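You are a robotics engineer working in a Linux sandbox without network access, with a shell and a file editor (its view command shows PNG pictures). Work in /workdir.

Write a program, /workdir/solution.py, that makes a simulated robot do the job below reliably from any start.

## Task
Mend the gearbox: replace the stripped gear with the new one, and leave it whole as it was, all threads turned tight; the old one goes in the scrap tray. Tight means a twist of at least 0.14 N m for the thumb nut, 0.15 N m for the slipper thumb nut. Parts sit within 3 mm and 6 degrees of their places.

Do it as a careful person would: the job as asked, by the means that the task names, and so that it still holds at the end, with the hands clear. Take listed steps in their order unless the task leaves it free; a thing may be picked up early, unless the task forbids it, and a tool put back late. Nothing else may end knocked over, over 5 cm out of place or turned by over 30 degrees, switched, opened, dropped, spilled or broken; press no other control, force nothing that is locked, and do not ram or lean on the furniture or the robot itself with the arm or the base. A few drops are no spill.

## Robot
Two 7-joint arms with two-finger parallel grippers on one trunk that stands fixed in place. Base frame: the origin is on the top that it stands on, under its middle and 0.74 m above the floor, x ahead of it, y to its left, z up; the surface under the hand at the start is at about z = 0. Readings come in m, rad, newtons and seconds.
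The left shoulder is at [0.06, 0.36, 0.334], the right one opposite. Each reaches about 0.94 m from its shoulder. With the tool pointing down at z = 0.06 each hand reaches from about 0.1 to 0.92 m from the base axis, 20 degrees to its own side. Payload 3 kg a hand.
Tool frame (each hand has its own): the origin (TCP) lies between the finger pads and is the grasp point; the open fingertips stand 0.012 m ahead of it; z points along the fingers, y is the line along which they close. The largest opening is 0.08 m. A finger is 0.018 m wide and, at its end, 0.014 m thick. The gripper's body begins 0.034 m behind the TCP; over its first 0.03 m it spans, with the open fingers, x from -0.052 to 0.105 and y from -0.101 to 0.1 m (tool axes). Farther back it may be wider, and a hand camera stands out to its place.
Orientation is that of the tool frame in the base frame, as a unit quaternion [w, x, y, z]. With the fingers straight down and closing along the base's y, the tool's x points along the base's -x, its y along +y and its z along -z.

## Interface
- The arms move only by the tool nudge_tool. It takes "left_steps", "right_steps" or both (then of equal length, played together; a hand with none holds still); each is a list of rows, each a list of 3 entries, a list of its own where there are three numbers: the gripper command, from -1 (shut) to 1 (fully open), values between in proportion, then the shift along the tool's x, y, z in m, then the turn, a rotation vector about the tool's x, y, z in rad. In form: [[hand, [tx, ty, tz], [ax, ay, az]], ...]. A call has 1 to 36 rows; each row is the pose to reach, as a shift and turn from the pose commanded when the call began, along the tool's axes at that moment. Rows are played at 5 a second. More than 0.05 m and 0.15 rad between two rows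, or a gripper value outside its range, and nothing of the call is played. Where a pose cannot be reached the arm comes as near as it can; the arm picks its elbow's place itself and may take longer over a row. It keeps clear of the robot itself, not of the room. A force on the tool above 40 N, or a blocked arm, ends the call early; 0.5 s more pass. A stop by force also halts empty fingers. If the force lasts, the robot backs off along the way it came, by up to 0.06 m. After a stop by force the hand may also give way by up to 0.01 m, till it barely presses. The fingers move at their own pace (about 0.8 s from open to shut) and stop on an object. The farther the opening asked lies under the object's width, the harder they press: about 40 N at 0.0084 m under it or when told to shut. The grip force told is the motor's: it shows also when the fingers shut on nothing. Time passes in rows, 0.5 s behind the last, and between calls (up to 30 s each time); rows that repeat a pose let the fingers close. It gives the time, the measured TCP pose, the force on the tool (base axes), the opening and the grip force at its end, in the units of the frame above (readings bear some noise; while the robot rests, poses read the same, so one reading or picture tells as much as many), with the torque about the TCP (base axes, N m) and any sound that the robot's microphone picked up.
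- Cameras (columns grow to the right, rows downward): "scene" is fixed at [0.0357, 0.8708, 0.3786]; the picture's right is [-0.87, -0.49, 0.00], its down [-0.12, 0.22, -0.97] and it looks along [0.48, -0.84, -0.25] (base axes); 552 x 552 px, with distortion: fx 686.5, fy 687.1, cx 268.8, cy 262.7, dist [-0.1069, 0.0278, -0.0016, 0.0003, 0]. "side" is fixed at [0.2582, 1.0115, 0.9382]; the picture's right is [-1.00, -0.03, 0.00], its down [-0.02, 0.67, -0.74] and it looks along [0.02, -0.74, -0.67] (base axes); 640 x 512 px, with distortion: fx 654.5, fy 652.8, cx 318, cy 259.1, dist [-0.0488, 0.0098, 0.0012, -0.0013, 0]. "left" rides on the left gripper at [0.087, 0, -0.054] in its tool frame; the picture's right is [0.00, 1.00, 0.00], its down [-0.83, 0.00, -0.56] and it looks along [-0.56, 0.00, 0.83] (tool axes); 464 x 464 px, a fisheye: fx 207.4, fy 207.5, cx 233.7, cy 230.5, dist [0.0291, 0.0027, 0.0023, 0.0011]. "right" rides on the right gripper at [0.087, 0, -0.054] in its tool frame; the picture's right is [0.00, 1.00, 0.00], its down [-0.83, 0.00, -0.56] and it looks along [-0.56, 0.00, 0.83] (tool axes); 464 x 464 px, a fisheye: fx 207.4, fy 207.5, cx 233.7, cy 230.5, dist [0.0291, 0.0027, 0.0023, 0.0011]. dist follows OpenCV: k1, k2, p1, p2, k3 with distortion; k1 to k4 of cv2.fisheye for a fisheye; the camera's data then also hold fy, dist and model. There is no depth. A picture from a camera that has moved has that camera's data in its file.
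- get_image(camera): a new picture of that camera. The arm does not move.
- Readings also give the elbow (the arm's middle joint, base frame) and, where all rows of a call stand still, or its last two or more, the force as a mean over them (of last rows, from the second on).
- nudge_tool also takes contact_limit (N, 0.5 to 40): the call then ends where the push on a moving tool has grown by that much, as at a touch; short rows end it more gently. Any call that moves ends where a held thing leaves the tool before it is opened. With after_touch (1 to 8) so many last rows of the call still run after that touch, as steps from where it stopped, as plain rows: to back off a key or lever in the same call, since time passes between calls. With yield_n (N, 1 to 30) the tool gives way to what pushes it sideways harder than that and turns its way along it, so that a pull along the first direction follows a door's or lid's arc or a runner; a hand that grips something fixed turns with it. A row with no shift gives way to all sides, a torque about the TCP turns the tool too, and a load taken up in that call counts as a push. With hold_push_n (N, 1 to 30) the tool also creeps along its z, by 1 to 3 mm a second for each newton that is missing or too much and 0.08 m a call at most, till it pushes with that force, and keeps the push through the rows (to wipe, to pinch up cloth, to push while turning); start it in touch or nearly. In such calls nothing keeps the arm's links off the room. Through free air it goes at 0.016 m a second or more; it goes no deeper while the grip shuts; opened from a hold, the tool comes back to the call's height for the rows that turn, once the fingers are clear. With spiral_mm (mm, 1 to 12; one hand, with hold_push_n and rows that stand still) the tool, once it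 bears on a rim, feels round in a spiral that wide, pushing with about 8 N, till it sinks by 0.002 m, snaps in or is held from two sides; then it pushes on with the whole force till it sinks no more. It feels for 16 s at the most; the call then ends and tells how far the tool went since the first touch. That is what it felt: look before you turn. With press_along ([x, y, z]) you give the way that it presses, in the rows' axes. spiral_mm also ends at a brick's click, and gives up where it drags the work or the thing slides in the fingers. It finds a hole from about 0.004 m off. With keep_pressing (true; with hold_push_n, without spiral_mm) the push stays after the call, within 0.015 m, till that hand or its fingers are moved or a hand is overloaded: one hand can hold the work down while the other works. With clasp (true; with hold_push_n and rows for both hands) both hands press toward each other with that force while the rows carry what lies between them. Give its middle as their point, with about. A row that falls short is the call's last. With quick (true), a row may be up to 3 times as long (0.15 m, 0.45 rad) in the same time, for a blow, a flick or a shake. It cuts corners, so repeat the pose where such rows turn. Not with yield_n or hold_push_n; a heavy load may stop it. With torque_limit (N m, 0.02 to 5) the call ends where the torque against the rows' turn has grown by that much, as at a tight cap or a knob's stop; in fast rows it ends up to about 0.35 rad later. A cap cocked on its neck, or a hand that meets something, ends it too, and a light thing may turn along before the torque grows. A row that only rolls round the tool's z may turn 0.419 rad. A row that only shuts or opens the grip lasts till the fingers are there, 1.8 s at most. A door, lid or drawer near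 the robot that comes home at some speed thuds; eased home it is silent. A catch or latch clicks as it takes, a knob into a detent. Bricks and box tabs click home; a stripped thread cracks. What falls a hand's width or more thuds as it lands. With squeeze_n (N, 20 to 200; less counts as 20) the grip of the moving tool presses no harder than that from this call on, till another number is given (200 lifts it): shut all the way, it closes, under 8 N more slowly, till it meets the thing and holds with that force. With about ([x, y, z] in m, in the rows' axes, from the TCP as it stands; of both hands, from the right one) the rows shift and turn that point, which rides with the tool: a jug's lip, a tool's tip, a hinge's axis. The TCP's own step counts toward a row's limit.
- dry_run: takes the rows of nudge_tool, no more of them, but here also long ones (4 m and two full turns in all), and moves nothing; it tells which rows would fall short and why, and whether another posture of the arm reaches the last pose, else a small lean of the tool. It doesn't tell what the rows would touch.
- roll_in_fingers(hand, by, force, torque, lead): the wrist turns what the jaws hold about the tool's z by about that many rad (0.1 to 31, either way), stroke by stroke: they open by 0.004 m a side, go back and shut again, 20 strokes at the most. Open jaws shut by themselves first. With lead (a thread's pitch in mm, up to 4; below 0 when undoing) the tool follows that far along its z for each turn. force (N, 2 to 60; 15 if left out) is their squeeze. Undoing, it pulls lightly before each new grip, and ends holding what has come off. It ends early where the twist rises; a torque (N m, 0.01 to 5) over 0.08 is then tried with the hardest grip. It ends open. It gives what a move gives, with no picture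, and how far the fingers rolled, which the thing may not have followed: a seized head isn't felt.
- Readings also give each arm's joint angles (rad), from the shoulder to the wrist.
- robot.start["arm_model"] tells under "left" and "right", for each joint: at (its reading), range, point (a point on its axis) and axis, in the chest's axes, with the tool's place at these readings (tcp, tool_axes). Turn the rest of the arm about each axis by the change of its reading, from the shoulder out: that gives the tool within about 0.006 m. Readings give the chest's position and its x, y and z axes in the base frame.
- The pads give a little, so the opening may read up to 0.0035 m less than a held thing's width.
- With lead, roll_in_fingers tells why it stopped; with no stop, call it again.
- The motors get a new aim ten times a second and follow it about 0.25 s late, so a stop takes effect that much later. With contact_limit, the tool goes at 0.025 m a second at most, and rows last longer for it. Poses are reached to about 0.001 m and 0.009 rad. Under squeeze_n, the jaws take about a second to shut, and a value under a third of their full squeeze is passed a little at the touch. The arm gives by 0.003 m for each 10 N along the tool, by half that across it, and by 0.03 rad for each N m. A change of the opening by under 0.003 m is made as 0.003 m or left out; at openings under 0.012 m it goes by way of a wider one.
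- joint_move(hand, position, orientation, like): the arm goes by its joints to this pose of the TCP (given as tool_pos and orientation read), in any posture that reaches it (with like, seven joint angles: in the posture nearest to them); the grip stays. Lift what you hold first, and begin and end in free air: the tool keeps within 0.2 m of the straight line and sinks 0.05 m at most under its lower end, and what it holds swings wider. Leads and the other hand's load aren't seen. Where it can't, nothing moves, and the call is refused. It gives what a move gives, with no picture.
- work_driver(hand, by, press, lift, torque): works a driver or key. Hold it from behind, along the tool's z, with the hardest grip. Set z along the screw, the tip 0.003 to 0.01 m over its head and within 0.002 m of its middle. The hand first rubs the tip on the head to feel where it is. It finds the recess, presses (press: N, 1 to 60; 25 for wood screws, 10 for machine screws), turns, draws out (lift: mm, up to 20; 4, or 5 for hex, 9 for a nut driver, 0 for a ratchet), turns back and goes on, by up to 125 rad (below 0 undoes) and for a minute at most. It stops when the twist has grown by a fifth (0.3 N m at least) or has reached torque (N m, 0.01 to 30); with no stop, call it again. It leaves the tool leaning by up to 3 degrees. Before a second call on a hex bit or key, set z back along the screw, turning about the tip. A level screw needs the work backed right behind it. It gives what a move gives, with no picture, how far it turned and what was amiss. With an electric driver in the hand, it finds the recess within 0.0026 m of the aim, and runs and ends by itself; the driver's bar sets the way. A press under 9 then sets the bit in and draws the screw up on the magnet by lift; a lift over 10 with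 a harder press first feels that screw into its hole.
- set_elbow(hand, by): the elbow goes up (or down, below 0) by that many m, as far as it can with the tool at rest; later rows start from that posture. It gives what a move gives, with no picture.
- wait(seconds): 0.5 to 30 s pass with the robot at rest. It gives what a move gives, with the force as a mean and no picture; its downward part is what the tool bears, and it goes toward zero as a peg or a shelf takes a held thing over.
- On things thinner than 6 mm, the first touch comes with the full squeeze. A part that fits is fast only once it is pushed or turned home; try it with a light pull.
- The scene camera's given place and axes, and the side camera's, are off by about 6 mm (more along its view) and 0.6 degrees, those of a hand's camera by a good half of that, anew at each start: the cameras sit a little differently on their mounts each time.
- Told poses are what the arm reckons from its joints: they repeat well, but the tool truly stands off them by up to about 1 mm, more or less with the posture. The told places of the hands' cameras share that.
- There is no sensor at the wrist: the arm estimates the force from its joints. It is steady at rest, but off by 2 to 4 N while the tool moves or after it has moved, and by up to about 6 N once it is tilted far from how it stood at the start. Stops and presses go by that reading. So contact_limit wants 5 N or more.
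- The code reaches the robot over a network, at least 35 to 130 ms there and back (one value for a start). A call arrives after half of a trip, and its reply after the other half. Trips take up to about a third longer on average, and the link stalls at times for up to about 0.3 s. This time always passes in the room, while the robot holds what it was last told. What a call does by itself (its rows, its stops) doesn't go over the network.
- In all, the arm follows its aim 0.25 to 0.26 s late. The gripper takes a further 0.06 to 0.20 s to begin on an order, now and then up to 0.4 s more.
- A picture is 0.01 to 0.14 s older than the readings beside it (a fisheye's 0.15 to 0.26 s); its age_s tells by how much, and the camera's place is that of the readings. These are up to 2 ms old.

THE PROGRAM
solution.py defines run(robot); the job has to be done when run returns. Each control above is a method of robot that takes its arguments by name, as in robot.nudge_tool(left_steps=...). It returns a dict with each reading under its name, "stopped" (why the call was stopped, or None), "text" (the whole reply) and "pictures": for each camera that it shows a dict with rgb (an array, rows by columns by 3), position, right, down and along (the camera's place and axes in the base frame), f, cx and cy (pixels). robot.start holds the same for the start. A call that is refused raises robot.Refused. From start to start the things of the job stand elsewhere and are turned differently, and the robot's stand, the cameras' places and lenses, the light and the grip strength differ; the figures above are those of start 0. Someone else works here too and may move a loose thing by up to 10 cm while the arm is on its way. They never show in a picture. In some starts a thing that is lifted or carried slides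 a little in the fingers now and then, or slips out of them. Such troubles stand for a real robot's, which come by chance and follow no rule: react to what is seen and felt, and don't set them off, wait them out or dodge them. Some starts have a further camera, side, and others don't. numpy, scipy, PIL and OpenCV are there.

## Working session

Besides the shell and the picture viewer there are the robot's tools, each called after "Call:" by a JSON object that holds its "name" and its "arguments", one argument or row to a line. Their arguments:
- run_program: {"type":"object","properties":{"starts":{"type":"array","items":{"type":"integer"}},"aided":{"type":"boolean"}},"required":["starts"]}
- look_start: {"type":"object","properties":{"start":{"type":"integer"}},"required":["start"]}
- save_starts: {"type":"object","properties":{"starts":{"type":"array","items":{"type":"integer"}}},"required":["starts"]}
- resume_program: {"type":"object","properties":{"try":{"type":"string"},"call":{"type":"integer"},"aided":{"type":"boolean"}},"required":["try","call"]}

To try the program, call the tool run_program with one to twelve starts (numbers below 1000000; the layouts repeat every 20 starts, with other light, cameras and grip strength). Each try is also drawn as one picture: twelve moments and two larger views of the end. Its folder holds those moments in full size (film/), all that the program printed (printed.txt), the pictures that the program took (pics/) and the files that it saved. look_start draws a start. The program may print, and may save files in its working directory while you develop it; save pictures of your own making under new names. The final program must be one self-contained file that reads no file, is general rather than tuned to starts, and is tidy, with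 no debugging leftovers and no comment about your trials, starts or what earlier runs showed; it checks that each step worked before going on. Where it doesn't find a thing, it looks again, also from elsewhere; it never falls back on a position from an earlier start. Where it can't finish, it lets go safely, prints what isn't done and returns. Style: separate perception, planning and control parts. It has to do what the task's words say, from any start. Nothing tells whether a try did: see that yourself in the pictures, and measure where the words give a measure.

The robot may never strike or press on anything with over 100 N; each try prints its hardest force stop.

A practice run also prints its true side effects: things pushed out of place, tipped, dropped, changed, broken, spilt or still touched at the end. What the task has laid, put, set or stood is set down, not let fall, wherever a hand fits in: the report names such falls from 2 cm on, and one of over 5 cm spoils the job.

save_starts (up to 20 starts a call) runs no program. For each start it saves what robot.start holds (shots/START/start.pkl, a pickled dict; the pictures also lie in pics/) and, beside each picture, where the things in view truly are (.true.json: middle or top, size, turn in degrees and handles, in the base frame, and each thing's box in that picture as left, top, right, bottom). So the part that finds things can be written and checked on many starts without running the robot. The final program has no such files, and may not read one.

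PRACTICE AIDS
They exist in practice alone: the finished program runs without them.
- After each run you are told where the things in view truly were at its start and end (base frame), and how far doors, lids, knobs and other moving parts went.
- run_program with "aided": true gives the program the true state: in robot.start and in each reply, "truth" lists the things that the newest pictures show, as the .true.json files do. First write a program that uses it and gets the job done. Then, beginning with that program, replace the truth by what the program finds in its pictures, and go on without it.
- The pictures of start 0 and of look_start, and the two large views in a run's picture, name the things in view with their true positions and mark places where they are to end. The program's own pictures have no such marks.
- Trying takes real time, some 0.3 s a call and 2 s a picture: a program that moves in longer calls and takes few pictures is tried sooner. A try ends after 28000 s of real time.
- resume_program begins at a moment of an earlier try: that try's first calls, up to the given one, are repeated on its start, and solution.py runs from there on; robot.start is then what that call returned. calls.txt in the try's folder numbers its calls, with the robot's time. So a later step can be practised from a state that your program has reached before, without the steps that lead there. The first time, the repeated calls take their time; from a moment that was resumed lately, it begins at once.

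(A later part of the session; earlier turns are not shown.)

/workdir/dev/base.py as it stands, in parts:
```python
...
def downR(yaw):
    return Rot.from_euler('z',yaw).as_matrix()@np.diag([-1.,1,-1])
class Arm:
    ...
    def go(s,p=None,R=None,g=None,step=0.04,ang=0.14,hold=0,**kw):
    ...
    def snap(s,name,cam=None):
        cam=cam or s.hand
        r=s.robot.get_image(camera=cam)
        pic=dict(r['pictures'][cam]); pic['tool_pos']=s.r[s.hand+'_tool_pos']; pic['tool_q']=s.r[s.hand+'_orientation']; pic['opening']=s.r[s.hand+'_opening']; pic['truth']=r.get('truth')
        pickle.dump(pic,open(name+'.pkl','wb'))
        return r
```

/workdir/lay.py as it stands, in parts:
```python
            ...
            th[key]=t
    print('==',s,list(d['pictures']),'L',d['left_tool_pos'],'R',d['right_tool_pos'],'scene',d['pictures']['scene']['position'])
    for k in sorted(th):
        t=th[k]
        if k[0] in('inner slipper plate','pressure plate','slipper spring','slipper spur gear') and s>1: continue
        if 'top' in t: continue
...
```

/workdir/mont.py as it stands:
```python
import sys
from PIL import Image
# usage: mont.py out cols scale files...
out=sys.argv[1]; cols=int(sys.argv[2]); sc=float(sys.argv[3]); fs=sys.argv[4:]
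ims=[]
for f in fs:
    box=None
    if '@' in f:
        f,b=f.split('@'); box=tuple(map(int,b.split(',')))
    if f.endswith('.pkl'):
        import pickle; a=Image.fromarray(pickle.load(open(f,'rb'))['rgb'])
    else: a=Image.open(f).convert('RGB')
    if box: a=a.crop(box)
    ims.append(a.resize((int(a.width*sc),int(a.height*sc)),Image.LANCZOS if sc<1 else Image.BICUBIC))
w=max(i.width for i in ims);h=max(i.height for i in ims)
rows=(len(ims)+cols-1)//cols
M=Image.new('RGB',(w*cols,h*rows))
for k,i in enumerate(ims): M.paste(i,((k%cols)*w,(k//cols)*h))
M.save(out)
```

View /workdir/t1.png

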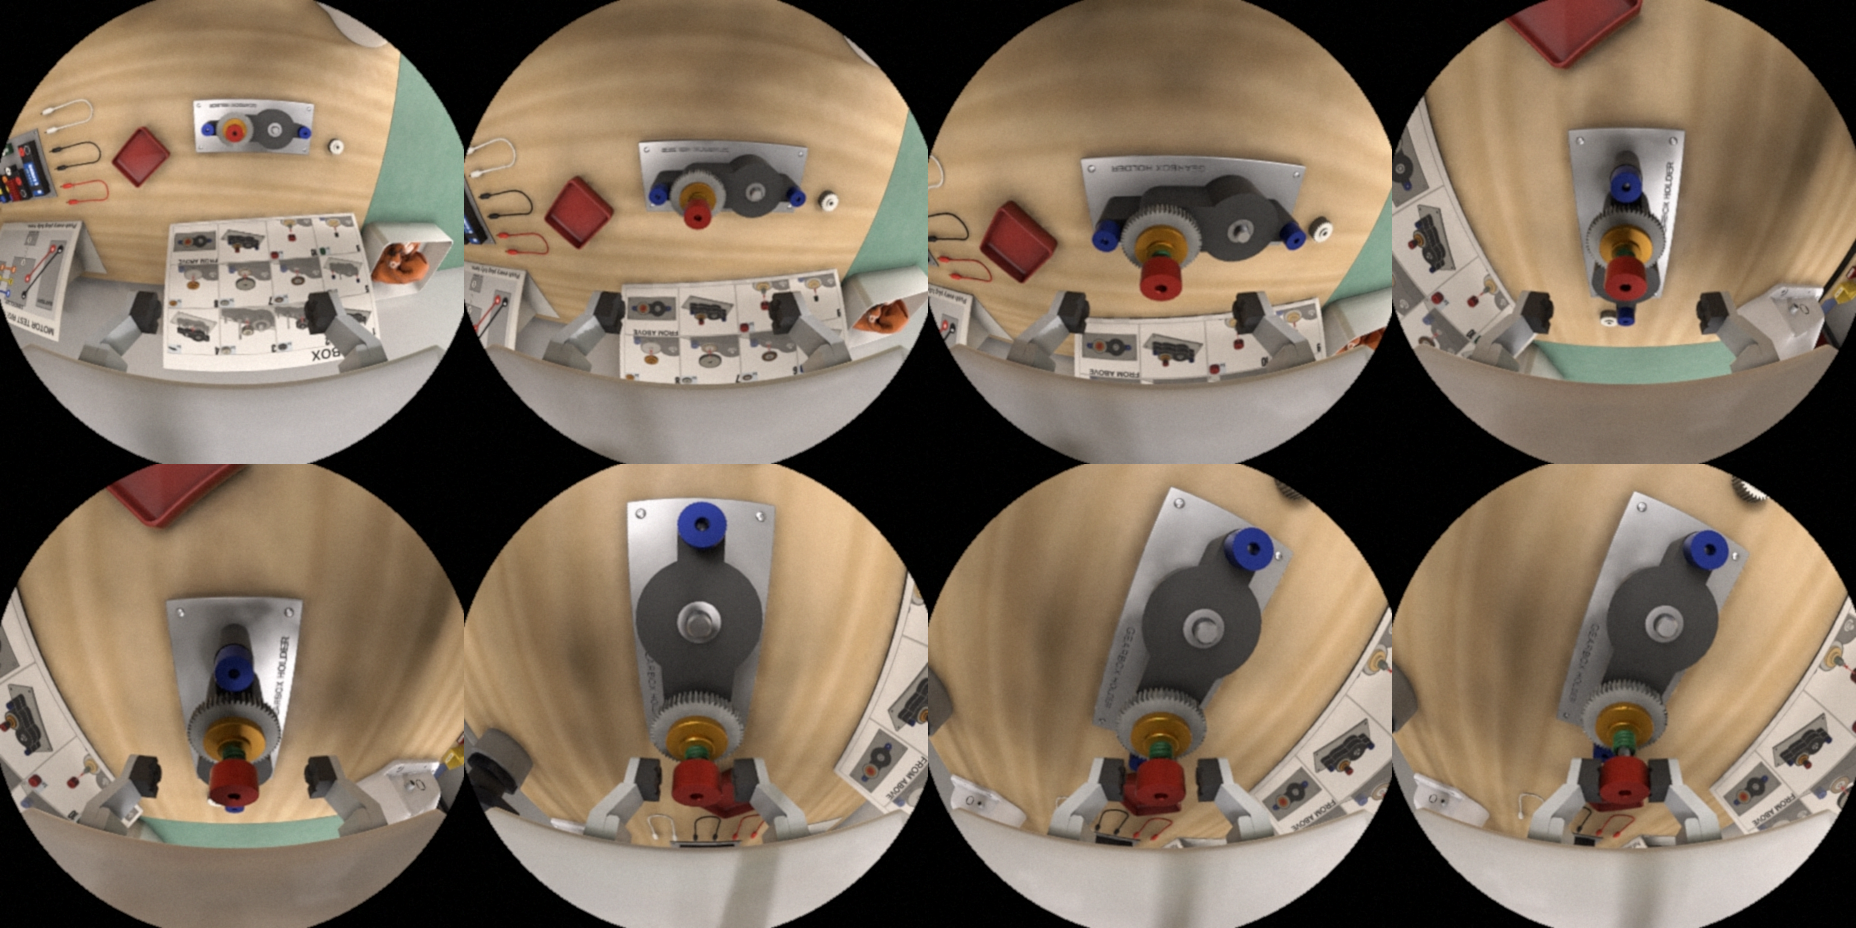

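```bash
cd /workdir; cat > dev/camutil.py <<'E'
import numpy as np, cv2, pickle
from scipy.spatial.transform import Rotation as Rot
def quatR(q): return Rot.from_quat([q[1],q[2],q[3],q[0]]).as_matrix()
def proj(pic,P):
    P=np.asarray(P,float); R=np.array([pic['right'],pic['down'],pic['along']]); X=(P-pic['position'])@R.T
    d=pic['dist']
    if pic['model']=='fisheye':
        r=np.hypot(X[...,0],X[...,1]); th=np.arctan2(r,X[...,2]); td=th*(1+d[0]*th**2+d[1]*th**4+d[2]*th**6+d[3]*th**8)
        s=td/np.maximum(r,1e-12); x=X[...,0]*s;y=X[...,1]*s
    else:
        a=X[...,0]/X[...,2];b=X[...,1]/X[...,2];r2=a*a+b*b;k=1+d[0]*r2+d[1]*r2**2+d[4]*r2**3
        x=a*k+2*d[2]*a*b+d[3]*(r2+2*a*a);y=b*k+d[2]*(r2+2*b*b)+2*d[3]*a*b
    return np.stack([pic['f']*x+pic['cx'],pic['fy']*y+pic['cy']],-1)
def rect(pic,o,u,v,ur,vr,res,grid=0.01):
    us=np.arange(ur[0],ur[1],res);vs=np.arange(vr[0],vr[1],res)
    P=np.array(o)+us[None,:,None]*np.array(u)+vs[:,None,None]*np.array(v)
    uv=proj(pic,P).astype(np.float32)
    im=cv2.remap(pic['rgb'],uv[...,0],uv[...,1],cv2.INTER_CUBIC)
    if grid:
        ov=im.copy()
        for k in range(int(np.ceil(ur[0]/grid)),int(ur[1]/grid)+1):
            x=int(round((k*grid-ur[0])/res)); cv2.line(ov,(x,0),(x,len(vs)),(0,255,255),1); cv2.putText(im,str(round(k*grid*1000)),(x+1,12),0,0.35,(255,255,0),1); cv2.putText(ov,str(round(k*grid*1000)),(x+1,12),0,0.35,(255,255,0),1)
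        for k in range(int(np.ceil(vr[0]/grid)),int(vr[1]/grid)+1):
            y=int(round((k*grid-vr[0])/res)); cv2.line(ov,(0,y),(len(us),y),(0,255,255),1); cv2.putText(im,str(round(k*grid*1000)),(1,y-1),0,0.35,(255,255,0),1); cv2.putText(ov,str(round(k*grid*1000)),(1,y-1),0,0.35,(255,255,0),1)
        im=cv2.addWeighted(im,0.75,ov,0.25,0)
    return im
def save(n,*ims):
    h=max(i.shape[0] for i in ims)
    cv2.imwrite(n,np.hstack([np.pad(i,((0,h-i.shape[0]),(0,4),(0,0))) for i in ims])[...,::-1])
E
python3 - <<'E'
import sys; sys.path.insert(0,'dev')
from camutil import *
d=pickle.load(open('shots/4/start.pkl','rb'))
a=rect(d['pictures']['scene'],np.array(d['left_tool_pos'])+[0,0.04,0],[-1,0,0],[0,0,-1],(-0.07,0.12),(-0.14,0.03),0.00025)
d=pickle.load(open('shots/6/start.pkl','rb'))
b=rect(d['pictures']['scene'],np.array(d['right_tool_pos']),[0,-1,0],[0,0,-1],(-0.12,0.12),(-0.14,0.03),0.00025)
save('t1.png',a,b)
E
```

```text
(no output)
```

View /workdir/t1.png

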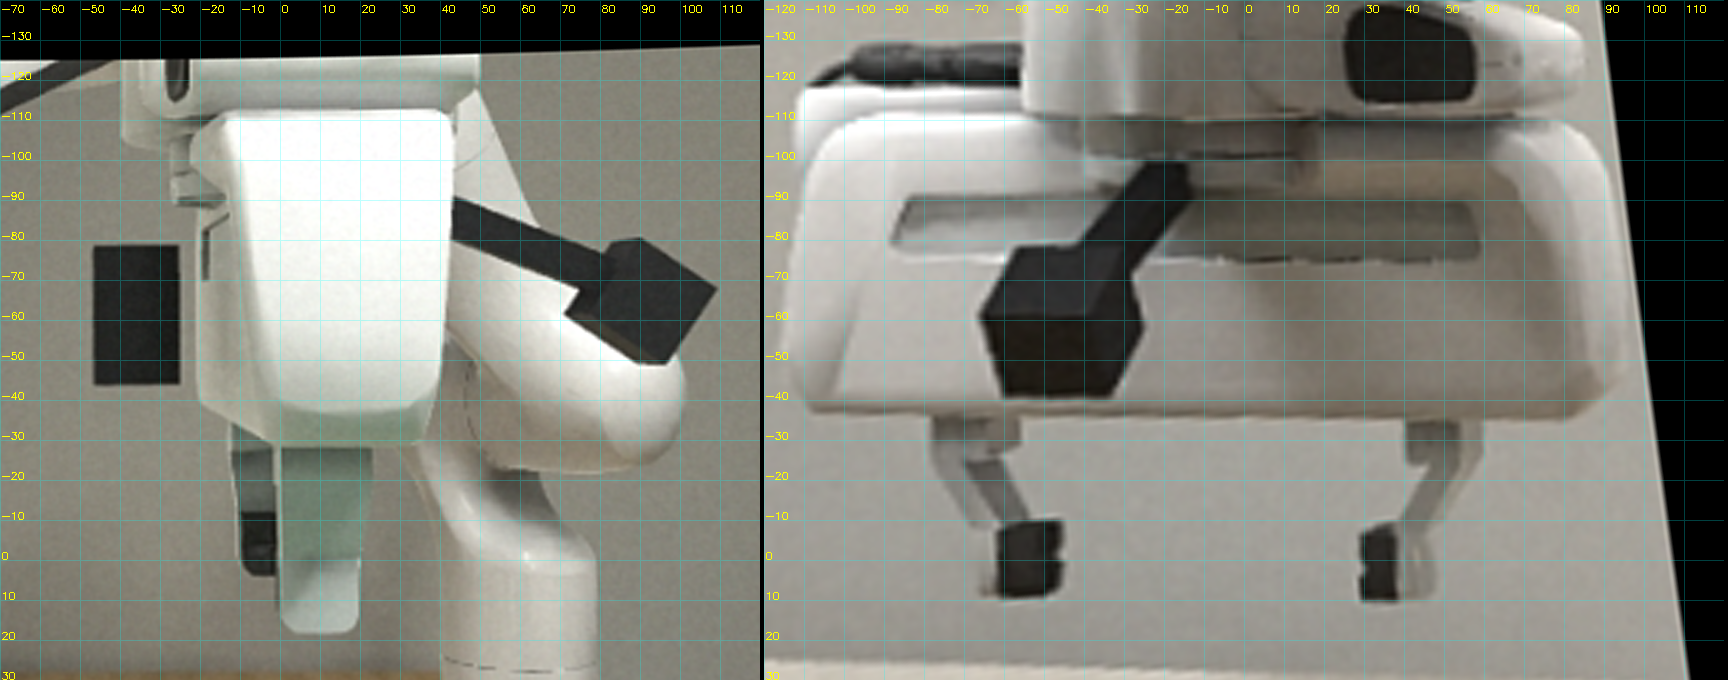

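```bash
cd /workdir; cat >> dev/base.py <<'E'
LOG=open('log.txt','w')
def log(*a):
    print(*a,file=LOG,flush=True)
def show(s,tag=''):
    r=s.r;h=s.hand
    extra={k:v for k,v in r.items() if not k.startswith(('left','right','chest')) and k not in('text','time','truth','pictures','stopped')}
    log(tag,'t',r['time'],'pos',r[h+'_tool_pos'],'rv',np.round(Rot.from_matrix(quatR(r[h+'_orientation'])@downR(0).T).as_rotvec(),3),'F',r[h+'_contact_force'],'Tz',r[h+'_wrist_torque'][2],'open',r[h+'_opening'],'grip',r[h+'_grasp_force'],'j7',r[h+'_joint angles'][6],'stop',r['stopped'],extra)
Arm.show=show
def G(w): return float(np.clip(w/0.04-1,-1,1))
def truth(r,*names):
    for t in r.get('truth') or []:
        if (not names and ('gear' in t['name'] or 'nut' in t['name'] or 'plate' in t['name'] or 'spring' in t['name']) and 'leaf' not in t['name']) or t['name'] in names: log('     T',t['name'],t.get('centre'),t.get('size'),t.get('yaw'),t.get('tilt'),t.get('foot_top_z'),{k:v for k,v in t.items() if k not in('name','centre','size','yaw','tilt','foot_top_z','box')})
E
cat > dev/e2.py <<'E'
def run(robot):
    A=Arm(robot,'right'); A.g=-1
    def up(z,**k): return A.go([A.p[0],A.p[1],z],**k)
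    def put(xy,z,w,name):
        up(0.135,step=0.01); A.show('lifted '+name); r=A.snap(name+'_lift')
        A.go([xy[0],xy[1],0.135],downR(0)); up(z+0.01); up(z-0.004,step=0.002,contact_limit=6); A.show('down')
        A.go(g=G(w)); A.snap(name+'_put'); up(0.06); truth(A.snap(name+'_above'),*[n for n in NAMES if name in n]); up(0.135)
    def pick(xy,z,w,name,yaw=0,sq=25):
        A.go([xy[0],xy[1],0.135],downR(yaw),g=G(w)); A.snap(name+'_pre'); up(z+0.015); up(z,step=0.003,contact_limit=8); A.show('at '+name)
        A.go(g=-1,squeeze_n=sq); A.show('grip'); A.snap(name+'_grip')
    NAMES=['slipper thumb nut','slipper spring','pressure plate','slipper spur gear','inner slipper plate']
    put((0.2,-0.05),0.008+0.005,0.04,'nut')
    pick((0.31,0.131),0.0895,0.03,'spring'); put((0.2,0.01),0.0135,0.03,'spring')
    pick((0.31,0.131),0.079,0.05,'pressure'); put((0.2,0.07),0.013,0.05,'pressure')
    pick((0.31,0.131),0.071,0.07,'spur'); put((0.2,0.15),0.013,0.07,'spur')
    pick((0.31,0.131),0.067,0.055,'inner'); put((0.25,-0.10),0.019,0.055,'inner')
    A.go([0.31,0.131,0.135],downR(0)); truth(A.snap('bare0'))
    A.go([0.39,0.165,0.135],downR(0)); A.snap('bare1')
    A.go([0.31,0.24,0.135],downR(0),g=G(0.034)); up(0.061,step=0.01); A.show('nutA'); A.snap('nutA_pre')
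    for i in range(3):
        A.r=robot.roll_in_fingers(hand='right',by=-31,force=20,lead=-1.0); A.show('roll'); truth(A.snap('nutA_r%d'%i),'thumb nut')
        if 'come off' in str(A.r['stopped']): break
E
cat dev/base.py dev/e2.py > solution.py
```

```text
(no output)
```

Call:
{"name": "resume_program", "arguments": {
  "try": "runs/003_start0",
  "call": 17,
  "aided": true
}}

```text
start 0: the program ran to its end; ended at 268 s after 87 calls; force stops 1, the hardest at 40 N; side effects: none; picture: runs/004_start0/film.png
truly, at the start (base frame, m): differential gear middle [0.31, 0.194, 0.034], turned -90.0 degrees; new gear middle [0.335, 0.323, 0.009], turned 172.0 degrees; gear cover middle [0.31, 0.165, 0.037], turned -90.0 degrees; inner slipper plate middle [0.31, 0.131, 0.053], turned -90.0 degrees; slipper spur gear middle [0.31, 0.131, 0.062], turned -90.0 degrees; pressure plate middle [0.31, 0.131, 0.071], turned -90.0 degrees; slipper spring middle [0.31, 0.131, 0.083], turned -90.0 degrees; thumb nut middle [0.31, 0.24, 0.055], turned -90.0 degrees; thumb nut middle [0.31, 0.09, 0.055], turned -90.0 degrees; slipper thumb nut middle [0.31, 0.131, 0.097], turned -90.0 degrees; scrap tray top [0.359, -0.05, 0.004], turned 129.0 degrees; gearbox leaflet middle [0.594, 0.205, 0.133], turned -85.0 degrees; orange t-shirt middle [0.601, 0.59, 0.039], its own corners (two of the hem, then the upper outer ends) [[0.681, 0.586, 0.006], [0.606, 0.567, 0.005], [0.584, 0.689, 0.005], [0.662, 0.517, 0.007]], the middle of its top edge [0.511, 0.643, 0.005], 17% lying open; laundry tub middle [0.61, 0.6, 0.045], turned -90.0 degrees; scrap tray middle [0.359, -0.05, 0.011], turned 129.0 degrees; red lead middle [0.425, -0.194, 0.003]
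truly, at the end (base frame, m): differential gear middle [0.31, 0.194, 0.034], turned -90.0 degrees; new gear middle [0.335, 0.323, 0.009], turned 172.0 degrees; gear cover middle [0.31, 0.165, 0.037], turned -90.0 degrees; inner slipper plate middle [0.31, 0.131, 0.053], turned -90.0 degrees; slipper spur gear middle [0.31, 0.131, 0.062], turned -90.0 degrees; pressure plate middle [0.31, 0.131, 0.071], turned -90.0 degrees; slipper spring middle [0.31, 0.131, 0.083], turned -90.0 degrees; thumb nut middle [0.31, 0.24, 0.055], turned -90.0 degrees; thumb nut middle [0.31, 0.09, 0.055], turned -90.0 degrees; slipper thumb nut middle [0.259, 0.047, 0.007], turned -38.0 degrees; scrap tray top [0.359, -0.05, 0.004], turned 129.0 degrees; scrap tray middle [0.359, -0.05, 0.011], turned 129.0 degrees
```

```bash
cd /workdir; cut -c1-260 runs/004_start0/log.txt | head -30; python3 mont.py t1.png 4 0.8 runs/004_start0/{nut_lift,nut_put,nut_above,spring_pre}.pkl
```

```text
lifted nut t 184.3 pos [0.3093, 0.1309, 0.1353] rv [ 0.008 -0.008 -1.194] F [0.1, 2.4, -3.9] Tz -0.15 open 0.0233 grip 38.6 j7 -3.405 stop None {}
down t 188.8 pos [0.2598, 0.0469, 0.0588] rv [ 0.018 -0.006 -0.643] F [-0.6, 0.7, 0.3] Tz -0.04 open 0.0233 grip 38.7 j7 -3.618 stop stopped in row 4 (right hand): the force on the tool changed by as much as was asked; the commanded pose now lies on the row's 
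     T slipper thumb nut [0.259, 0.047, 0.007] [0.024, 0.024, 0.014] -38.0 0 [0.0, 0.014] {}
at spring t 195.3 pos [0.2601, 0.048, 0.0896] rv [ 0.     0.002 -0.643] F [0.2, 1.9, -0.3] Tz -0.02 open 0.0302 grip 0.1 j7 -3.636 stop None {'stops so far': '1, the hardest at 40 N'}
grip t 197.1 pos [0.2608, 0.0471, 0.0897] rv [ 0.     0.002 -0.643] F [0.5, 3.1, 0.4] Tz -0.07 open 0.0 grip 0.0 j7 -3.637 stop None {'stops so far': '1, the hardest at 40 N'}
lifted spring t 198.7 pos [0.2606, 0.047, 0.1349] rv [ 0.     0.002 -0.643] F [-0.1, 2.6, -2.1] Tz -0.09 open 0.0 grip 0.0 j7 -3.643 stop None {'stops so far': '1, the hardest at 40 N'}
down t 203.6 pos [0.1007, 0.0166, 0.0124] rv [ 0.     0.002 -0.643] F [-0.3, 2.3, 0.3] Tz 0.05 open 0.0 grip 0.1 j7 -3.217 stop stopped in row 7 (right hand): the force on the tool changed by as much as was asked; the commanded pose now lies on the row's line,
     T slipper spring [0.31, 0.131, 0.083] [0.014, 0.014, 0.014] -90.0 0 [0.076, 0.09] {}
at pressure t 210.7 pos [0.1722, 0.0548, 0.0789] rv [ 0.004 -0.002 -0.436] F [-1.0, 2.1, 0.4] Tz 0.0 open 0.0499 grip 0.0 j7 -3.63 stop None {'stops so far': '1, the hardest at 40 N'}
grip t 213.1 pos [0.1724, 0.0548, 0.0789] rv [ 0.004 -0.002 -0.436] F [-0.6, 2.2, -0.2] Tz 0.0 open 0.0 grip 0.1 j7 -3.63 stop None {'stops so far': '1, the hardest at 40 N'}
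lifted pressure t 214.9 pos [0.1721, 0.0547, 0.1352] rv [ 0.004  0.    -0.436] F [0.1, 3.3, -1.0] Tz -0.05 open 0.0 grip 0.0 j7 -3.641 stop None {'stops so far': '1, the hardest at 40 N'}
down t 218.1 pos [0.0466, 0.0455, 0.1318] rv [ 0.004  0.    -0.438] F [-0.6, 2.2, -2.7] Tz 0.07 open 0.0 grip 0.0 j7 -3.335 stop None {'stops so far': '1, the hardest at 40 N'}
     T pressure plate [0.31, 0.131, 0.071] [0.036, 0.036, 0.01] -90.0 0 [0.066, 0.076] {}
at spur t 225.6 pos [0.1722, 0.0547, 0.1932] rv [ 0.004  0.    -0.436] F [-2.2, 1.9, 0.1] Tz -0.03 open 0.0701 grip 0.1 j7 -3.641 stop None {'stops so far': '1, the hardest at 40 N'}
grip t 228.6 pos [0.1725, 0.0547, 0.1935] rv [ 0.004  0.    -0.436] F [-0.1, 2.6, -1.2] Tz -0.04 open 0.0 grip 26.5 j7 -3.641 stop None {'stops so far': '1, the hardest at 40 N'}
lifted spur t 230.6 pos [0.1719, 0.0542, 0.2577] rv [ 0.004  0.    -0.436] F [0.6, 1.3, -2.1] Tz -0.14 open 0.0 grip 26.4 j7 -3.643 stop None {'stops so far': '1, the hardest at 40 N'}
down t 235.0 pos [0.0803, 0.1187, 0.132] rv [ 0.004  0.    -0.436] F [1.0, 1.6, -1.0] Tz -0.04 open 0.0 grip 26.0 j7 -3.454 stop None {'stops so far': '1, the hardest at 40 N'}
     T slipper spur gear [0.31, 0.131, 0.062] [0.055, 0.055, 0.008] -90.0 0 [0.058, 0.066] {}
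at inner t 242.8 pos [0.1723, 0.0552, 0.1895] rv [ 0.004  0.    -0.436] F [-1.2, 1.8, -2.3] Tz 0.01 open 0.0545 grip 0.1 j7 -3.641 stop None {'stops so far': '1, the hardest at 40 N'}
grip t 245.3 pos [0.1723, 0.0552, 0.1894] rv [ 0.004  0.    -0.436] F [-1.3, 1.8, -2.4] Tz 0.02 open 0.0 grip 0.2 j7 -3.641 stop None {'stops so far': '1, the hardest at 40 N'}
lifted inner t 247.4 pos [0.1721, 0.0546, 0.2578] rv [ 0.004  0.    -0.436] F [0.1, 1.3, -3.3] Tz -0.01 open 0.0 grip 0.4 j7 -3.643 stop None {'stops so far': '1, the hardest at 40 N'}
down t 251.1 pos [0.0205, -0.1296, 0.238] rv [ 0.004 -0.002 -0.436] F [-0.3, 0.8, -1.1] Tz 0.06 open 0.0 grip 0.5 j7 -3.311 stop None {'stops so far': '1, the hardest at 40 N'}
     T inner slipper plate [0.31, 0.131, 0.053] [0.04, 0.04, 0.01] -90.0 0 [0.048, 0.058] {}
     T differential gear [0.31, 0.194, 0.034] [0.051, 0.051, 0.044] -90.0 0 [0.012, 0.056] {}
     T new gear [0.335, 0.323, 0.009] [0.027, 0.027, 0.017] 172.0 0 [0.0, 0.017] {}
     T gear cover [0.31, 0.165, 0.037] [0.172, 0.066, 0.022] -90.0 0 [0.026, 0.048] {}
     T inner slipper plate [0.31, 0.131, 0.053] [0.04, 0.04, 0.01] -90.0 0 [0.048, 0.058] {}
     T slipper spur gear [0.31, 0.131, 0.062] [0.055, 0.055, 0.008] -90.0 0 [0.058, 0.066] {}
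     T pressure plate [0.31, 0.131, 0.071] [0.036, 0.036, 0.01] -90.0 0 [0.066, 0.076] {}
     T slipper spring [0.31, 0.131, 0.083] [0.014, 0.014, 0.014] -90.0 0 [0.076, 0.09] {}
```

View /workdir/t1.png

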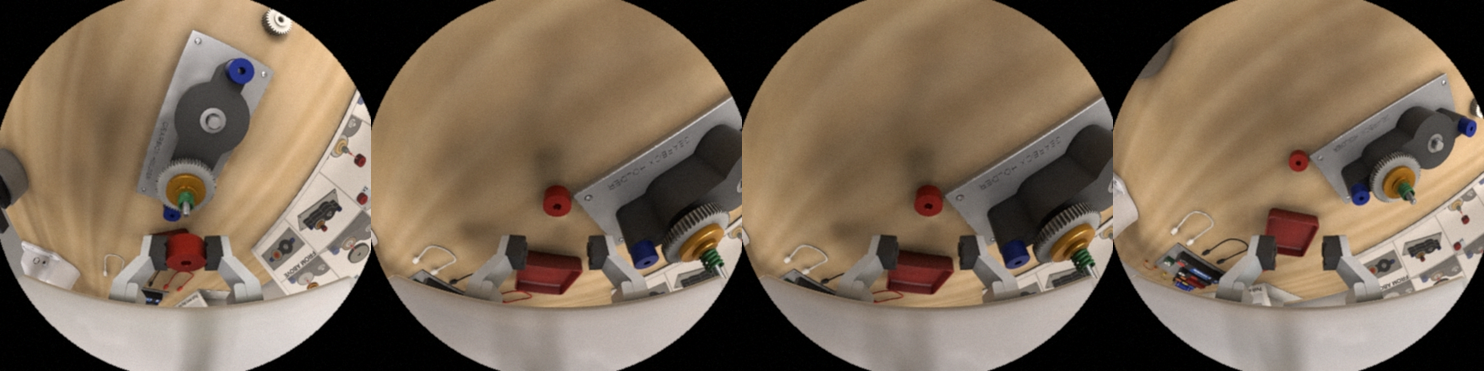

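```bash
cd /workdir; grep -o "stop stopped.*" runs/004_start0/log.txt | head -3 | cut -c1-500; grep -i "40 N" runs/004_start0/log.txt | head -1 | cut -c1-100
cat > dev/base.py <<'E'
import numpy as np, cv2, pickle, time, os
from scipy.spatial.transform import Rotation as Rot
LOG=open('log.txt','w'); T0=time.time()
def log(*a):
    print(*a,file=LOG,flush=True)
def quatR(q):
    return Rot.from_quat([q[1],q[2],q[3],q[0]]).as_matrix()
def downR(yaw,tilt=0):
    return Rot.from_euler('z',yaw).as_matrix()@np.diag([-1.,1,-1])@Rot.from_euler('y',tilt).as_matrix()
def G(w): return float(np.clip(w/0.04-1,-1,1))
PI=np.pi
class Arm:
    def __init__(s,robot,hand):
        s.robot=robot; s.hand=hand; s.r=robot.start
        s.g=G(s.r[hand+'_opening']) if s.r[hand+'_grasp_force']<5 else -1
    @property
    def p(s): return np.array(s.r[s.hand+'_tool_pos'],float)
    @property
    def R(s): return quatR(s.r[s.hand+'_orientation'])
    @property
    def yaw(s):
        y=s.R[:,1]; a=np.arctan2(-y[0],y[1]); p=s.p; j=s.r[s.hand+'_joint angles'][6]
        guess=np.arctan2(p[1]+0.36,p[0]-0.06)-j if s.hand=='right' else np.arctan2(p[1]-0.36,p[0]-0.06)+j
        return a+2*PI*np.round((guess-a)/2/PI)
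    @property
    def tilt(s):
        M=downR(s.yaw).T@s.R; return np.arctan2(M[0,2],M[2,2])
    def play(s,poses,**kw):
        p0,R0=s.p,s.R
        rows=[];prev=np.zeros(3)
        for g,p,R in poses:
            rv=Rot.from_matrix(R0.T@R).as_rotvec()
            rows.append([g,[float(v) for v in R0.T@(p-p0)],[float(v) for v in rv]])
        s.r=s.robot.nudge_tool(**{s.hand+'_steps':rows},**kw); s.g=poses[-1][0]
        return s.r
    def go(s,p=None,yaw=None,tilt=None,g=None,step=0.04,ang=0.14,hold=0,**kw):
        keep=yaw is None and tilt is None
        p=s.p if p is None else np.array(p,float)
        yaw=s.yaw if yaw is None else yaw; tilt=0 if tilt is None else tilt
        if g is not None: s.g=g
        while True:
            p0,y0,t0=s.p,s.yaw,s.tilt
            n=max(1,int(np.ceil(max(np.linalg.norm(p-p0)/step,0 if keep else np.hypot(yaw-y0,tilt-t0)/ang))))
            m=min(n,21)
            poses=[(s.g,p0+(p-p0)*i/n,s.R if keep else downR(y0+(yaw-y0)*i/n,t0+(tilt-t0)*i/n)) for i in range(1,m+1)]
            if m==n: poses+=[poses[-1]]*hold
            s.play(poses,**kw)
            if s.r['stopped'] or m==n: return s.r
    def up(s,z,**k): return s.go([s.p[0],s.p[1],z],**k)
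    def twist(s,by,pitch=0,g=None,rate=0.41,pre=0,**kw):
        n=int(np.ceil(abs(by)/rate)); 
        if g is not None: s.g=g
        rows=[[s.g,[0,0,0],[0,0,0]]]*pre+[[s.g,[0,0,pitch*by*i/n/2/PI],[0,0,by*i/n]] for i in range(1,n+1)]
        s.r=s.robot.nudge_tool(**{s.hand+'_steps':rows},**kw); return s.r
    def show(s,tag=''):
        r=s.r;h=s.hand
        extra={k:v for k,v in r.items() if not k.startswith(('left','right','chest','stops')) and k not in('text','time','truth','pictures','stopped')}
        log(tag,'t',r['time'],'real',round(time.time()-T0),'p',r[h+'_tool_pos'],'yaw',round(np.degrees(s.yaw),1),'F',r[h+'_contact_force'],'Tz',r[h+'_wrist_torque'][2],'op',r[h+'_opening'],'gr',r[h+'_grasp_force'],'j7',r[h+'_joint angles'][6],r['stopped'] or '',extra or '')
    def snap(s,name,cam=None):
        cam=cam or s.hand
        r=s.robot.get_image(camera=cam)
        pic=dict(r['pictures'][cam]); pic['tool_pos']=s.r[s.hand+'_tool_pos']; pic['tool_q']=s.r[s.hand+'_orientation']; pic['opening']=s.r[s.hand+'_opening']; pic['truth']=r.get('truth')
        pickle.dump(pic,open(name+'.pkl','wb'))
        return r
def truth(r,*names):
    for t in r.get('truth') or []:
        if any(n in t['name'] for n in names) and 'leaf' not in t['name']: log('     T',t['name'],t.get('centre'),t.get('size'),t.get('yaw'),t.get('tilt'),t.get('foot_top_z'),{k:v for k,v in t.items() if k not in('name','centre','size','yaw','tilt','foot_top_z','box')})
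E
cat > dev/e2.py <<'E'
def run(robot):
    A=Arm(robot,'right'); A.g=-1; Y=PI/2; up=A.up
    def put(xy,z,w,name):
        up(0.135,step=0.01); A.show('lifted '+name); r=A.snap(name+'_lift')
        A.go([xy[0],xy[1],0.135],Y); up(z+0.01); up(z-0.004,step=0.002,contact_limit=6); A.show('down')
        A.go(g=G(w)); up(0.07); truth(A.snap(name+'_above'),name); up(0.135)
    def pick(xy,z,w,name,sq=25):
        A.go([xy[0],xy[1],0.135],Y,g=G(w)); A.go([xy[0],xy[1],z+0.015],Y); A.go([xy[0],xy[1],z],step=0.003,contact_limit=8); A.show('at '+name)
        A.go(g=-1,squeeze_n=sq); A.show('grip'); A.snap(name+'_grip')
    put((0.2,-0.05),0.008+0.005,0.04,'nut')
    pick((0.31,0.131),0.0895,0.03,'spring'); put((0.18,0.01),0.0135,0.03,'spring')
    pick((0.31,0.131),0.079,0.05,'pressure'); put((0.18,0.07),0.013,0.05,'pressure')
    pick((0.31,0.131),0.071,0.07,'spur'); put((0.18,0.15),0.013,0.07,'spur')
    pick((0.31,0.131),0.067,0.055,'inner'); put((0.27,-0.06),0.019,0.055,'inner')
    A.go([0.31,0.131,0.135],0); A.snap('bare0')
    A.go([0.31,0.24,0.135],0,g=G(0.034)); A.go([0.31,0.24,0.075],0);A.go([0.31,0.24,0.061],0); A.show('nutA'); A.snap('nutA_pre')
    for i in range(3):
        A.go(g=-1,squeeze_n=40); A.show('grip')
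        A.twist(-4.5,0.001); A.show('twisted'); truth(A.snap('nutA_r%d'%i),'thumb nut')
        A.go(g=G(0.03)); A.show('open'); A.twist(4.5); A.show('back')
E
cat dev/base.py dev/e2.py > solution.py
```

```text
stop stopped in row 4 (right hand): the force on the tool changed by as much as was asked; the commanded pose now lies on the row's line, as far along as the tool got {'stops so far': '1, the hardest at 40 N', 'stopped in row 4 (right hand)': "the force on the tool changed by as much as was asked; the commanded pose now lies on the row's line, as far along as the tool got"}
stop stopped in row 7 (right hand): the force on the tool changed by as much as was asked; the commanded pose now lies on the row's line, as far along as the tool got {'stops so far': '1, the hardest at 40 N', 'stopped in row 7 (right hand)': "the force on the tool changed by as much as was asked; the commanded pose now lies on the row's line, as far along as the tool got"}
down t 188.8 pos [0.2598, 0.0469, 0.0588] rv [ 0.018 -0.006 -0.643] F [-0.6, 0.7, 0.3] Tz -0.04 open
```

Call:
{"name": "resume_program", "arguments": {
  "try": "runs/003_start0",
  "call": 17,
  "aided": true
}}

```text
start 0: the program ran to its end; ended at 292 s after 87 calls; force stops 1, the hardest at 40 N; side effects: none; picture: runs/005_start0/film.png
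truly, at the start (base frame, m): differential gear middle [0.31, 0.194, 0.034], turned -90.0 degrees; new gear middle [0.335, 0.323, 0.009], turned 172.0 degrees; gear cover middle [0.31, 0.165, 0.037], turned -90.0 degrees; inner slipper plate middle [0.31, 0.131, 0.053], turned -90.0 degrees; slipper spur gear middle [0.31, 0.131, 0.062], turned -90.0 degrees; pressure plate middle [0.31, 0.131, 0.071], turned -90.0 degrees; slipper spring middle [0.31, 0.131, 0.083], turned -90.0 degrees; thumb nut middle [0.31, 0.24, 0.055], turned -90.0 degrees; thumb nut middle [0.31, 0.09, 0.055], turned -90.0 degrees; slipper thumb nut middle [0.31, 0.131, 0.097], turned -90.0 degrees; scrap tray top [0.359, -0.05, 0.004], turned 129.0 degrees; gearbox leaflet middle [0.594, 0.205, 0.133], turned -85.0 degrees; orange t-shirt middle [0.601, 0.59, 0.039], its own corners (two of the hem, then the upper outer ends) [[0.681, 0.586, 0.006], [0.606, 0.567, 0.005], [0.584, 0.689, 0.005], [0.662, 0.517, 0.007]], the middle of its top edge [0.511, 0.643, 0.005], 17% lying open; laundry tub middle [0.61, 0.6, 0.045], turned -90.0 degrees; scrap tray middle [0.359, -0.05, 0.011], turned 129.0 degrees; red lead middle [0.425, -0.194, 0.003]
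truly, at the end (base frame, m): differential gear middle [0.31, 0.194, 0.034], turned -90.0 degrees; new gear middle [0.335, 0.323, 0.009], turned 172.0 degrees; gear cover middle [0.31, 0.165, 0.037], turned -90.0 degrees; inner slipper plate middle [0.271, -0.059, 0.005], turned -90.0 degrees; slipper spur gear middle [0.18, 0.15, 0.004], turned -96.0 degrees; pressure plate middle [0.18, 0.07, 0.005], turned -90.0 degrees; slipper spring middle [0.18, 0.01, 0.007], turned -90.0 degrees; thumb nut middle [0.31, 0.24, 0.057], turned -37.0 degrees; thumb nut middle [0.31, 0.09, 0.055], turned -90.0 degrees; slipper thumb nut middle [0.2, -0.05, 0.007], turned 88.0 degrees; scrap tray top [0.363, -0.049, 0.004], turned 129.0 degrees; gearbox leaflet middle [0.594, 0.205, 0.133], turned -85.0 degrees; scrap tray middle [0.363, -0.049, 0.011], turned 129.0 degrees; black lead middle [0.335, -0.194, 0.003]; white lead middle [0.245, -0.194, 0.003]
```

```bash
cd /workdir; cut -c1-220 runs/005_start0/log.txt
```

```text
lifted nut t 184.3 real 114 p [0.3093, 0.1309, 0.1353] yaw 291.6 F [0.1, 2.4, -3.9] Tz -0.15 op 0.0233 gr 38.6 j7 -3.405  
down t 194.7 real 134 p [0.1995, -0.05, 0.0126] yaw 89.8 F [-0.1, 1.8, -1.0] Tz -0.05 op 0.0233 gr 38.5 j7 -1.443 stopped in row 7 (right hand): the force on the tool passed its limit at 40 N (the readings are from after
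     T thumb nut [0.31, 0.24, 0.055] [0.02, 0.02, 0.014] -90.0 0 [0.048, 0.062] {}
     T thumb nut [0.31, 0.09, 0.055] [0.02, 0.02, 0.014] -90.0 0 [0.048, 0.062] {}
     T slipper thumb nut [0.2, -0.05, 0.007] [0.024, 0.024, 0.014] 88.0 0 [0.0, 0.014] {}
at spring t 202.0 real 146 p [0.3099, 0.1319, 0.0892] yaw 90.4 F [0.5, 3.3, -0.9] Tz 0.03 op 0.0302 gr 0.0 j7 -1.004  
grip t 203.6 real 149 p [0.3099, 0.1319, 0.0892] yaw 90.4 F [0.4, 3.3, -0.9] Tz 0.04 op 0.0132 gr 24.8 j7 -1.004  
lifted spring t 205.2 real 154 p [0.31, 0.1313, 0.1353] yaw 90.4 F [-2.3, 1.6, -2.9] Tz -0.18 op 0.0132 gr 24.9 j7 -0.942  
down t 210.6 real 168 p [0.1794, 0.0106, 0.0131] yaw 89.8 F [-0.2, 1.3, 0.3] Tz 0.03 op 0.0132 gr 24.8 j7 -1.173 stopped in row 8 (right hand): the force on the tool changed by as much as was asked; the commanded pose no
     T slipper spring [0.18, 0.01, 0.007] [0.014, 0.014, 0.014] -90.0 0 [0.0, 0.014] {}
at pressure t 218.2 real 181 p [0.3101, 0.1312, 0.0788] yaw 90.0 F [-0.6, 1.2, -1.1] Tz 0.01 op 0.0502 gr 0.1 j7 -0.99  
grip t 219.6 real 184 p [0.3098, 0.1315, 0.0787] yaw 90.0 F [-0.6, 1.7, -0.7] Tz -0.01 op 0.035 gr 23.1 j7 -0.99  
lifted pressure t 221.4 real 190 p [0.3099, 0.1308, 0.1353] yaw 90.0 F [-0.5, 0.7, -3.6] Tz -0.04 op 0.035 gr 22.3 j7 -0.899  
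down t 225.9 real 200 p [0.1798, 0.07, 0.0128] yaw 89.8 F [-0.6, 3.6, 0.4] Tz 0.0 op 0.035 gr 22.0 j7 -1.002 stopped in row 7 (right hand): the force on the tool changed by as much as was asked; the commanded pose now li
     T pressure plate [0.18, 0.07, 0.005] [0.036, 0.036, 0.01] -90.0 0 [0.0, 0.01] {}
at spur t 233.0 real 212 p [0.3099, 0.1315, 0.0714] yaw 90.1 F [-0.2, 1.7, -1.0] Tz -0.03 op 0.0701 gr 0.0 j7 -1.0  
grip t 234.6 real 216 p [0.3099, 0.1314, 0.0713] yaw 90.1 F [-0.2, 1.7, -1.0] Tz -0.05 op 0.0545 gr 22.3 j7 -1.0  
lifted spur t 236.6 real 222 p [0.3097, 0.1309, 0.1347] yaw 90.1 F [-0.3, 2.5, -3.4] Tz -0.08 op 0.0545 gr 22.4 j7 -0.902  
down t 241.6 real 232 p [0.1798, 0.1505, 0.0144] yaw 89.9 F [1.3, 1.2, 0.3] Tz -0.06 op 0.054 gr 23.9 j7 -0.855 stopped in row 6 (right hand): the force on the tool changed by as much as was asked; the commanded pose now
     T slipper spur gear [0.18, 0.15, 0.004] [0.055, 0.055, 0.008] -96.0 0 [0.0, 0.008] {}
at inner t 248.7 real 243 p [0.3098, 0.1309, 0.0673] yaw 90.0 F [0.6, 1.4, -1.9] Tz -0.02 op 0.0547 gr 0.2 j7 -1.004  
grip t 250.2 real 246 p [0.3097, 0.1308, 0.0672] yaw 90.0 F [0.7, 1.5, -1.6] Tz -0.02 op 0.0389 gr 23.3 j7 -1.004  
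lifted inner t 252.3 real 251 p [0.3093, 0.1305, 0.1349] yaw 90.0 F [-0.5, 3.1, -1.2] Tz -0.08 op 0.0389 gr 23.3 j7 -0.901  
down t 258.2 real 264 p [0.2711, -0.0594, 0.0196] yaw 89.8 F [0.5, 1.9, -0.3] Tz 0.0 op 0.0389 gr 23.2 j7 0.208 stopped in row 7 (right hand): the force on the tool changed by as much as was asked; the commanded pose now
     T inner slipper plate [0.271, -0.059, 0.005] [0.04, 0.04, 0.01] -90.0 0 [0.0, 0.01] {}
nutA t 268.4 real 278 p [0.3099, 0.2402, 0.0616] yaw 0.0 F [1.3, 1.3, -1.3] Tz 0.07 op 0.0338 gr 0.1 j7 0.691  
grip t 269.6 real 282 p [0.31, 0.2402, 0.0609] yaw 0.0 F [0.4, 1.0, -1.1] Tz -0.03 op 0.0192 gr 40.0 j7 0.691  
twisted t 272.4 real 292 p [0.3095, 0.2399, 0.0614] yaw 258.0 F [1.7, 0.9, -1.0] Tz -0.05 op 0.0192 gr 39.8 j7 -3.498  
     T thumb nut [0.31, 0.24, 0.056] [0.02, 0.02, 0.014] 168.0 0 [0.049, 0.063] {}
     T thumb nut [0.31, 0.09, 0.055] [0.02, 0.02, 0.014] -90.0 0 [0.048, 0.062] {}
     T slipper thumb nut [0.2, -0.05, 0.007] [0.024, 0.024, 0.014] 88.0 0 [0.0, 0.014] {}
open t 273.6 real 297 p [0.3096, 0.2399, 0.0614] yaw 257.9 F [0.5, 2.0, -1.1] Tz -0.08 op 0.0302 gr 0.0 j7 -3.499  
back t 276.5 real 302 p [0.3092, 0.2404, 0.0617] yaw -0.5 F [-0.2, 1.0, -2.7] Tz -0.1 op 0.0302 gr 0.0 j7 0.691  
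grip t 277.7 real 306 p [0.31, 0.2401, 0.0618] yaw -0.1 F [0.6, -0.6, 0.5] Tz -0.17 op 0.019 gr 39.8 j7 0.684  
twisted t 280.5 real 317 p [0.3095, 0.2397, 0.0622] yaw 257.9 F [0.7, 0.2, -3.0] Tz -0.12 op 0.0187 gr 39.9 j7 -3.498  
     T thumb nut [0.31, 0.24, 0.056] [0.02, 0.02, 0.014] 65.0 0 [0.049, 0.063] {}
     T thumb nut [0.31, 0.09, 0.055] [0.02, 0.02, 0.014] -90.0 0 [0.048, 0.062] {}
     T slipper thumb nut [0.2, -0.05, 0.007] [0.024, 0.024, 0.014] 88.0 0 [0.0, 0.014] {}
open t 281.5 real 321 p [0.3095, 0.2397, 0.0621] yaw 257.8 F [-1.9, 1.5, -2.2] Tz -0.09 op 0.0298 gr 0.1 j7 -3.498  
back t 284.4 real 325 p [0.3096, 0.24, 0.0624] yaw -0.3 F [0.9, 1.0, -1.6] Tz -0.02 op 0.0298 gr 0.2 j7 0.696  
grip t 285.4 real 328 p [0.3092, 0.24, 0.0621] yaw 0.3 F [1.3, 0.0, -2.5] Tz -0.02 op 0.0192 gr 40.8 j7 0.686  
twisted t 288.3 real 338 p [0.3097, 0.2404, 0.0628] yaw 258.0 F [1.3, -0.7, -1.2] Tz -0.06 op 0.0192 gr 40.0 j7 -3.499  
     T thumb nut [0.31, 0.24, 0.057] [0.02, 0.02, 0.014] -37.0 0 [0.05, 0.064] {}
     T thumb nut [0.31, 0.09, 0.055] [0.02, 0.02, 0.014] -90.0 0 [0.048, 0.062] {}
     T slipper thumb nut [0.2, -0.05, 0.007] [0.024, 0.024, 0.014] 88.0 0 [0.0, 0.014] {}
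open t 289.3 real 342 p [0.3097, 0.2405, 0.0628] yaw 258.0 F [0.9, 0.4, -2.1] Tz -0.06 op 0.03 gr 0.0 j7 -3.499  
back t 292.2 real 346 p [0.3093, 0.2401, 0.0631] yaw -0.3 F [-0.3, 2.4, -1.4] Tz 0.02 op 0.03 gr 0.0 j7 0.696  
```

```bash
cd /workdir; R=runs/005_start0; B=132,180,332,380; python3 mont.py t1.png 5 1.9 $R/{nut_lift,spring_lift,pressure_lift,spur_lift,inner_lift}.pkl@$B $R/{nut_above,spring_above,pressure_above,spur_above,inner_above}.pkl@132,130,332,330 $R/{spring_grip,pressure_grip,spur_grip,inner_grip,nutA_r2}.pkl@$B
```

```text
(no output)
```

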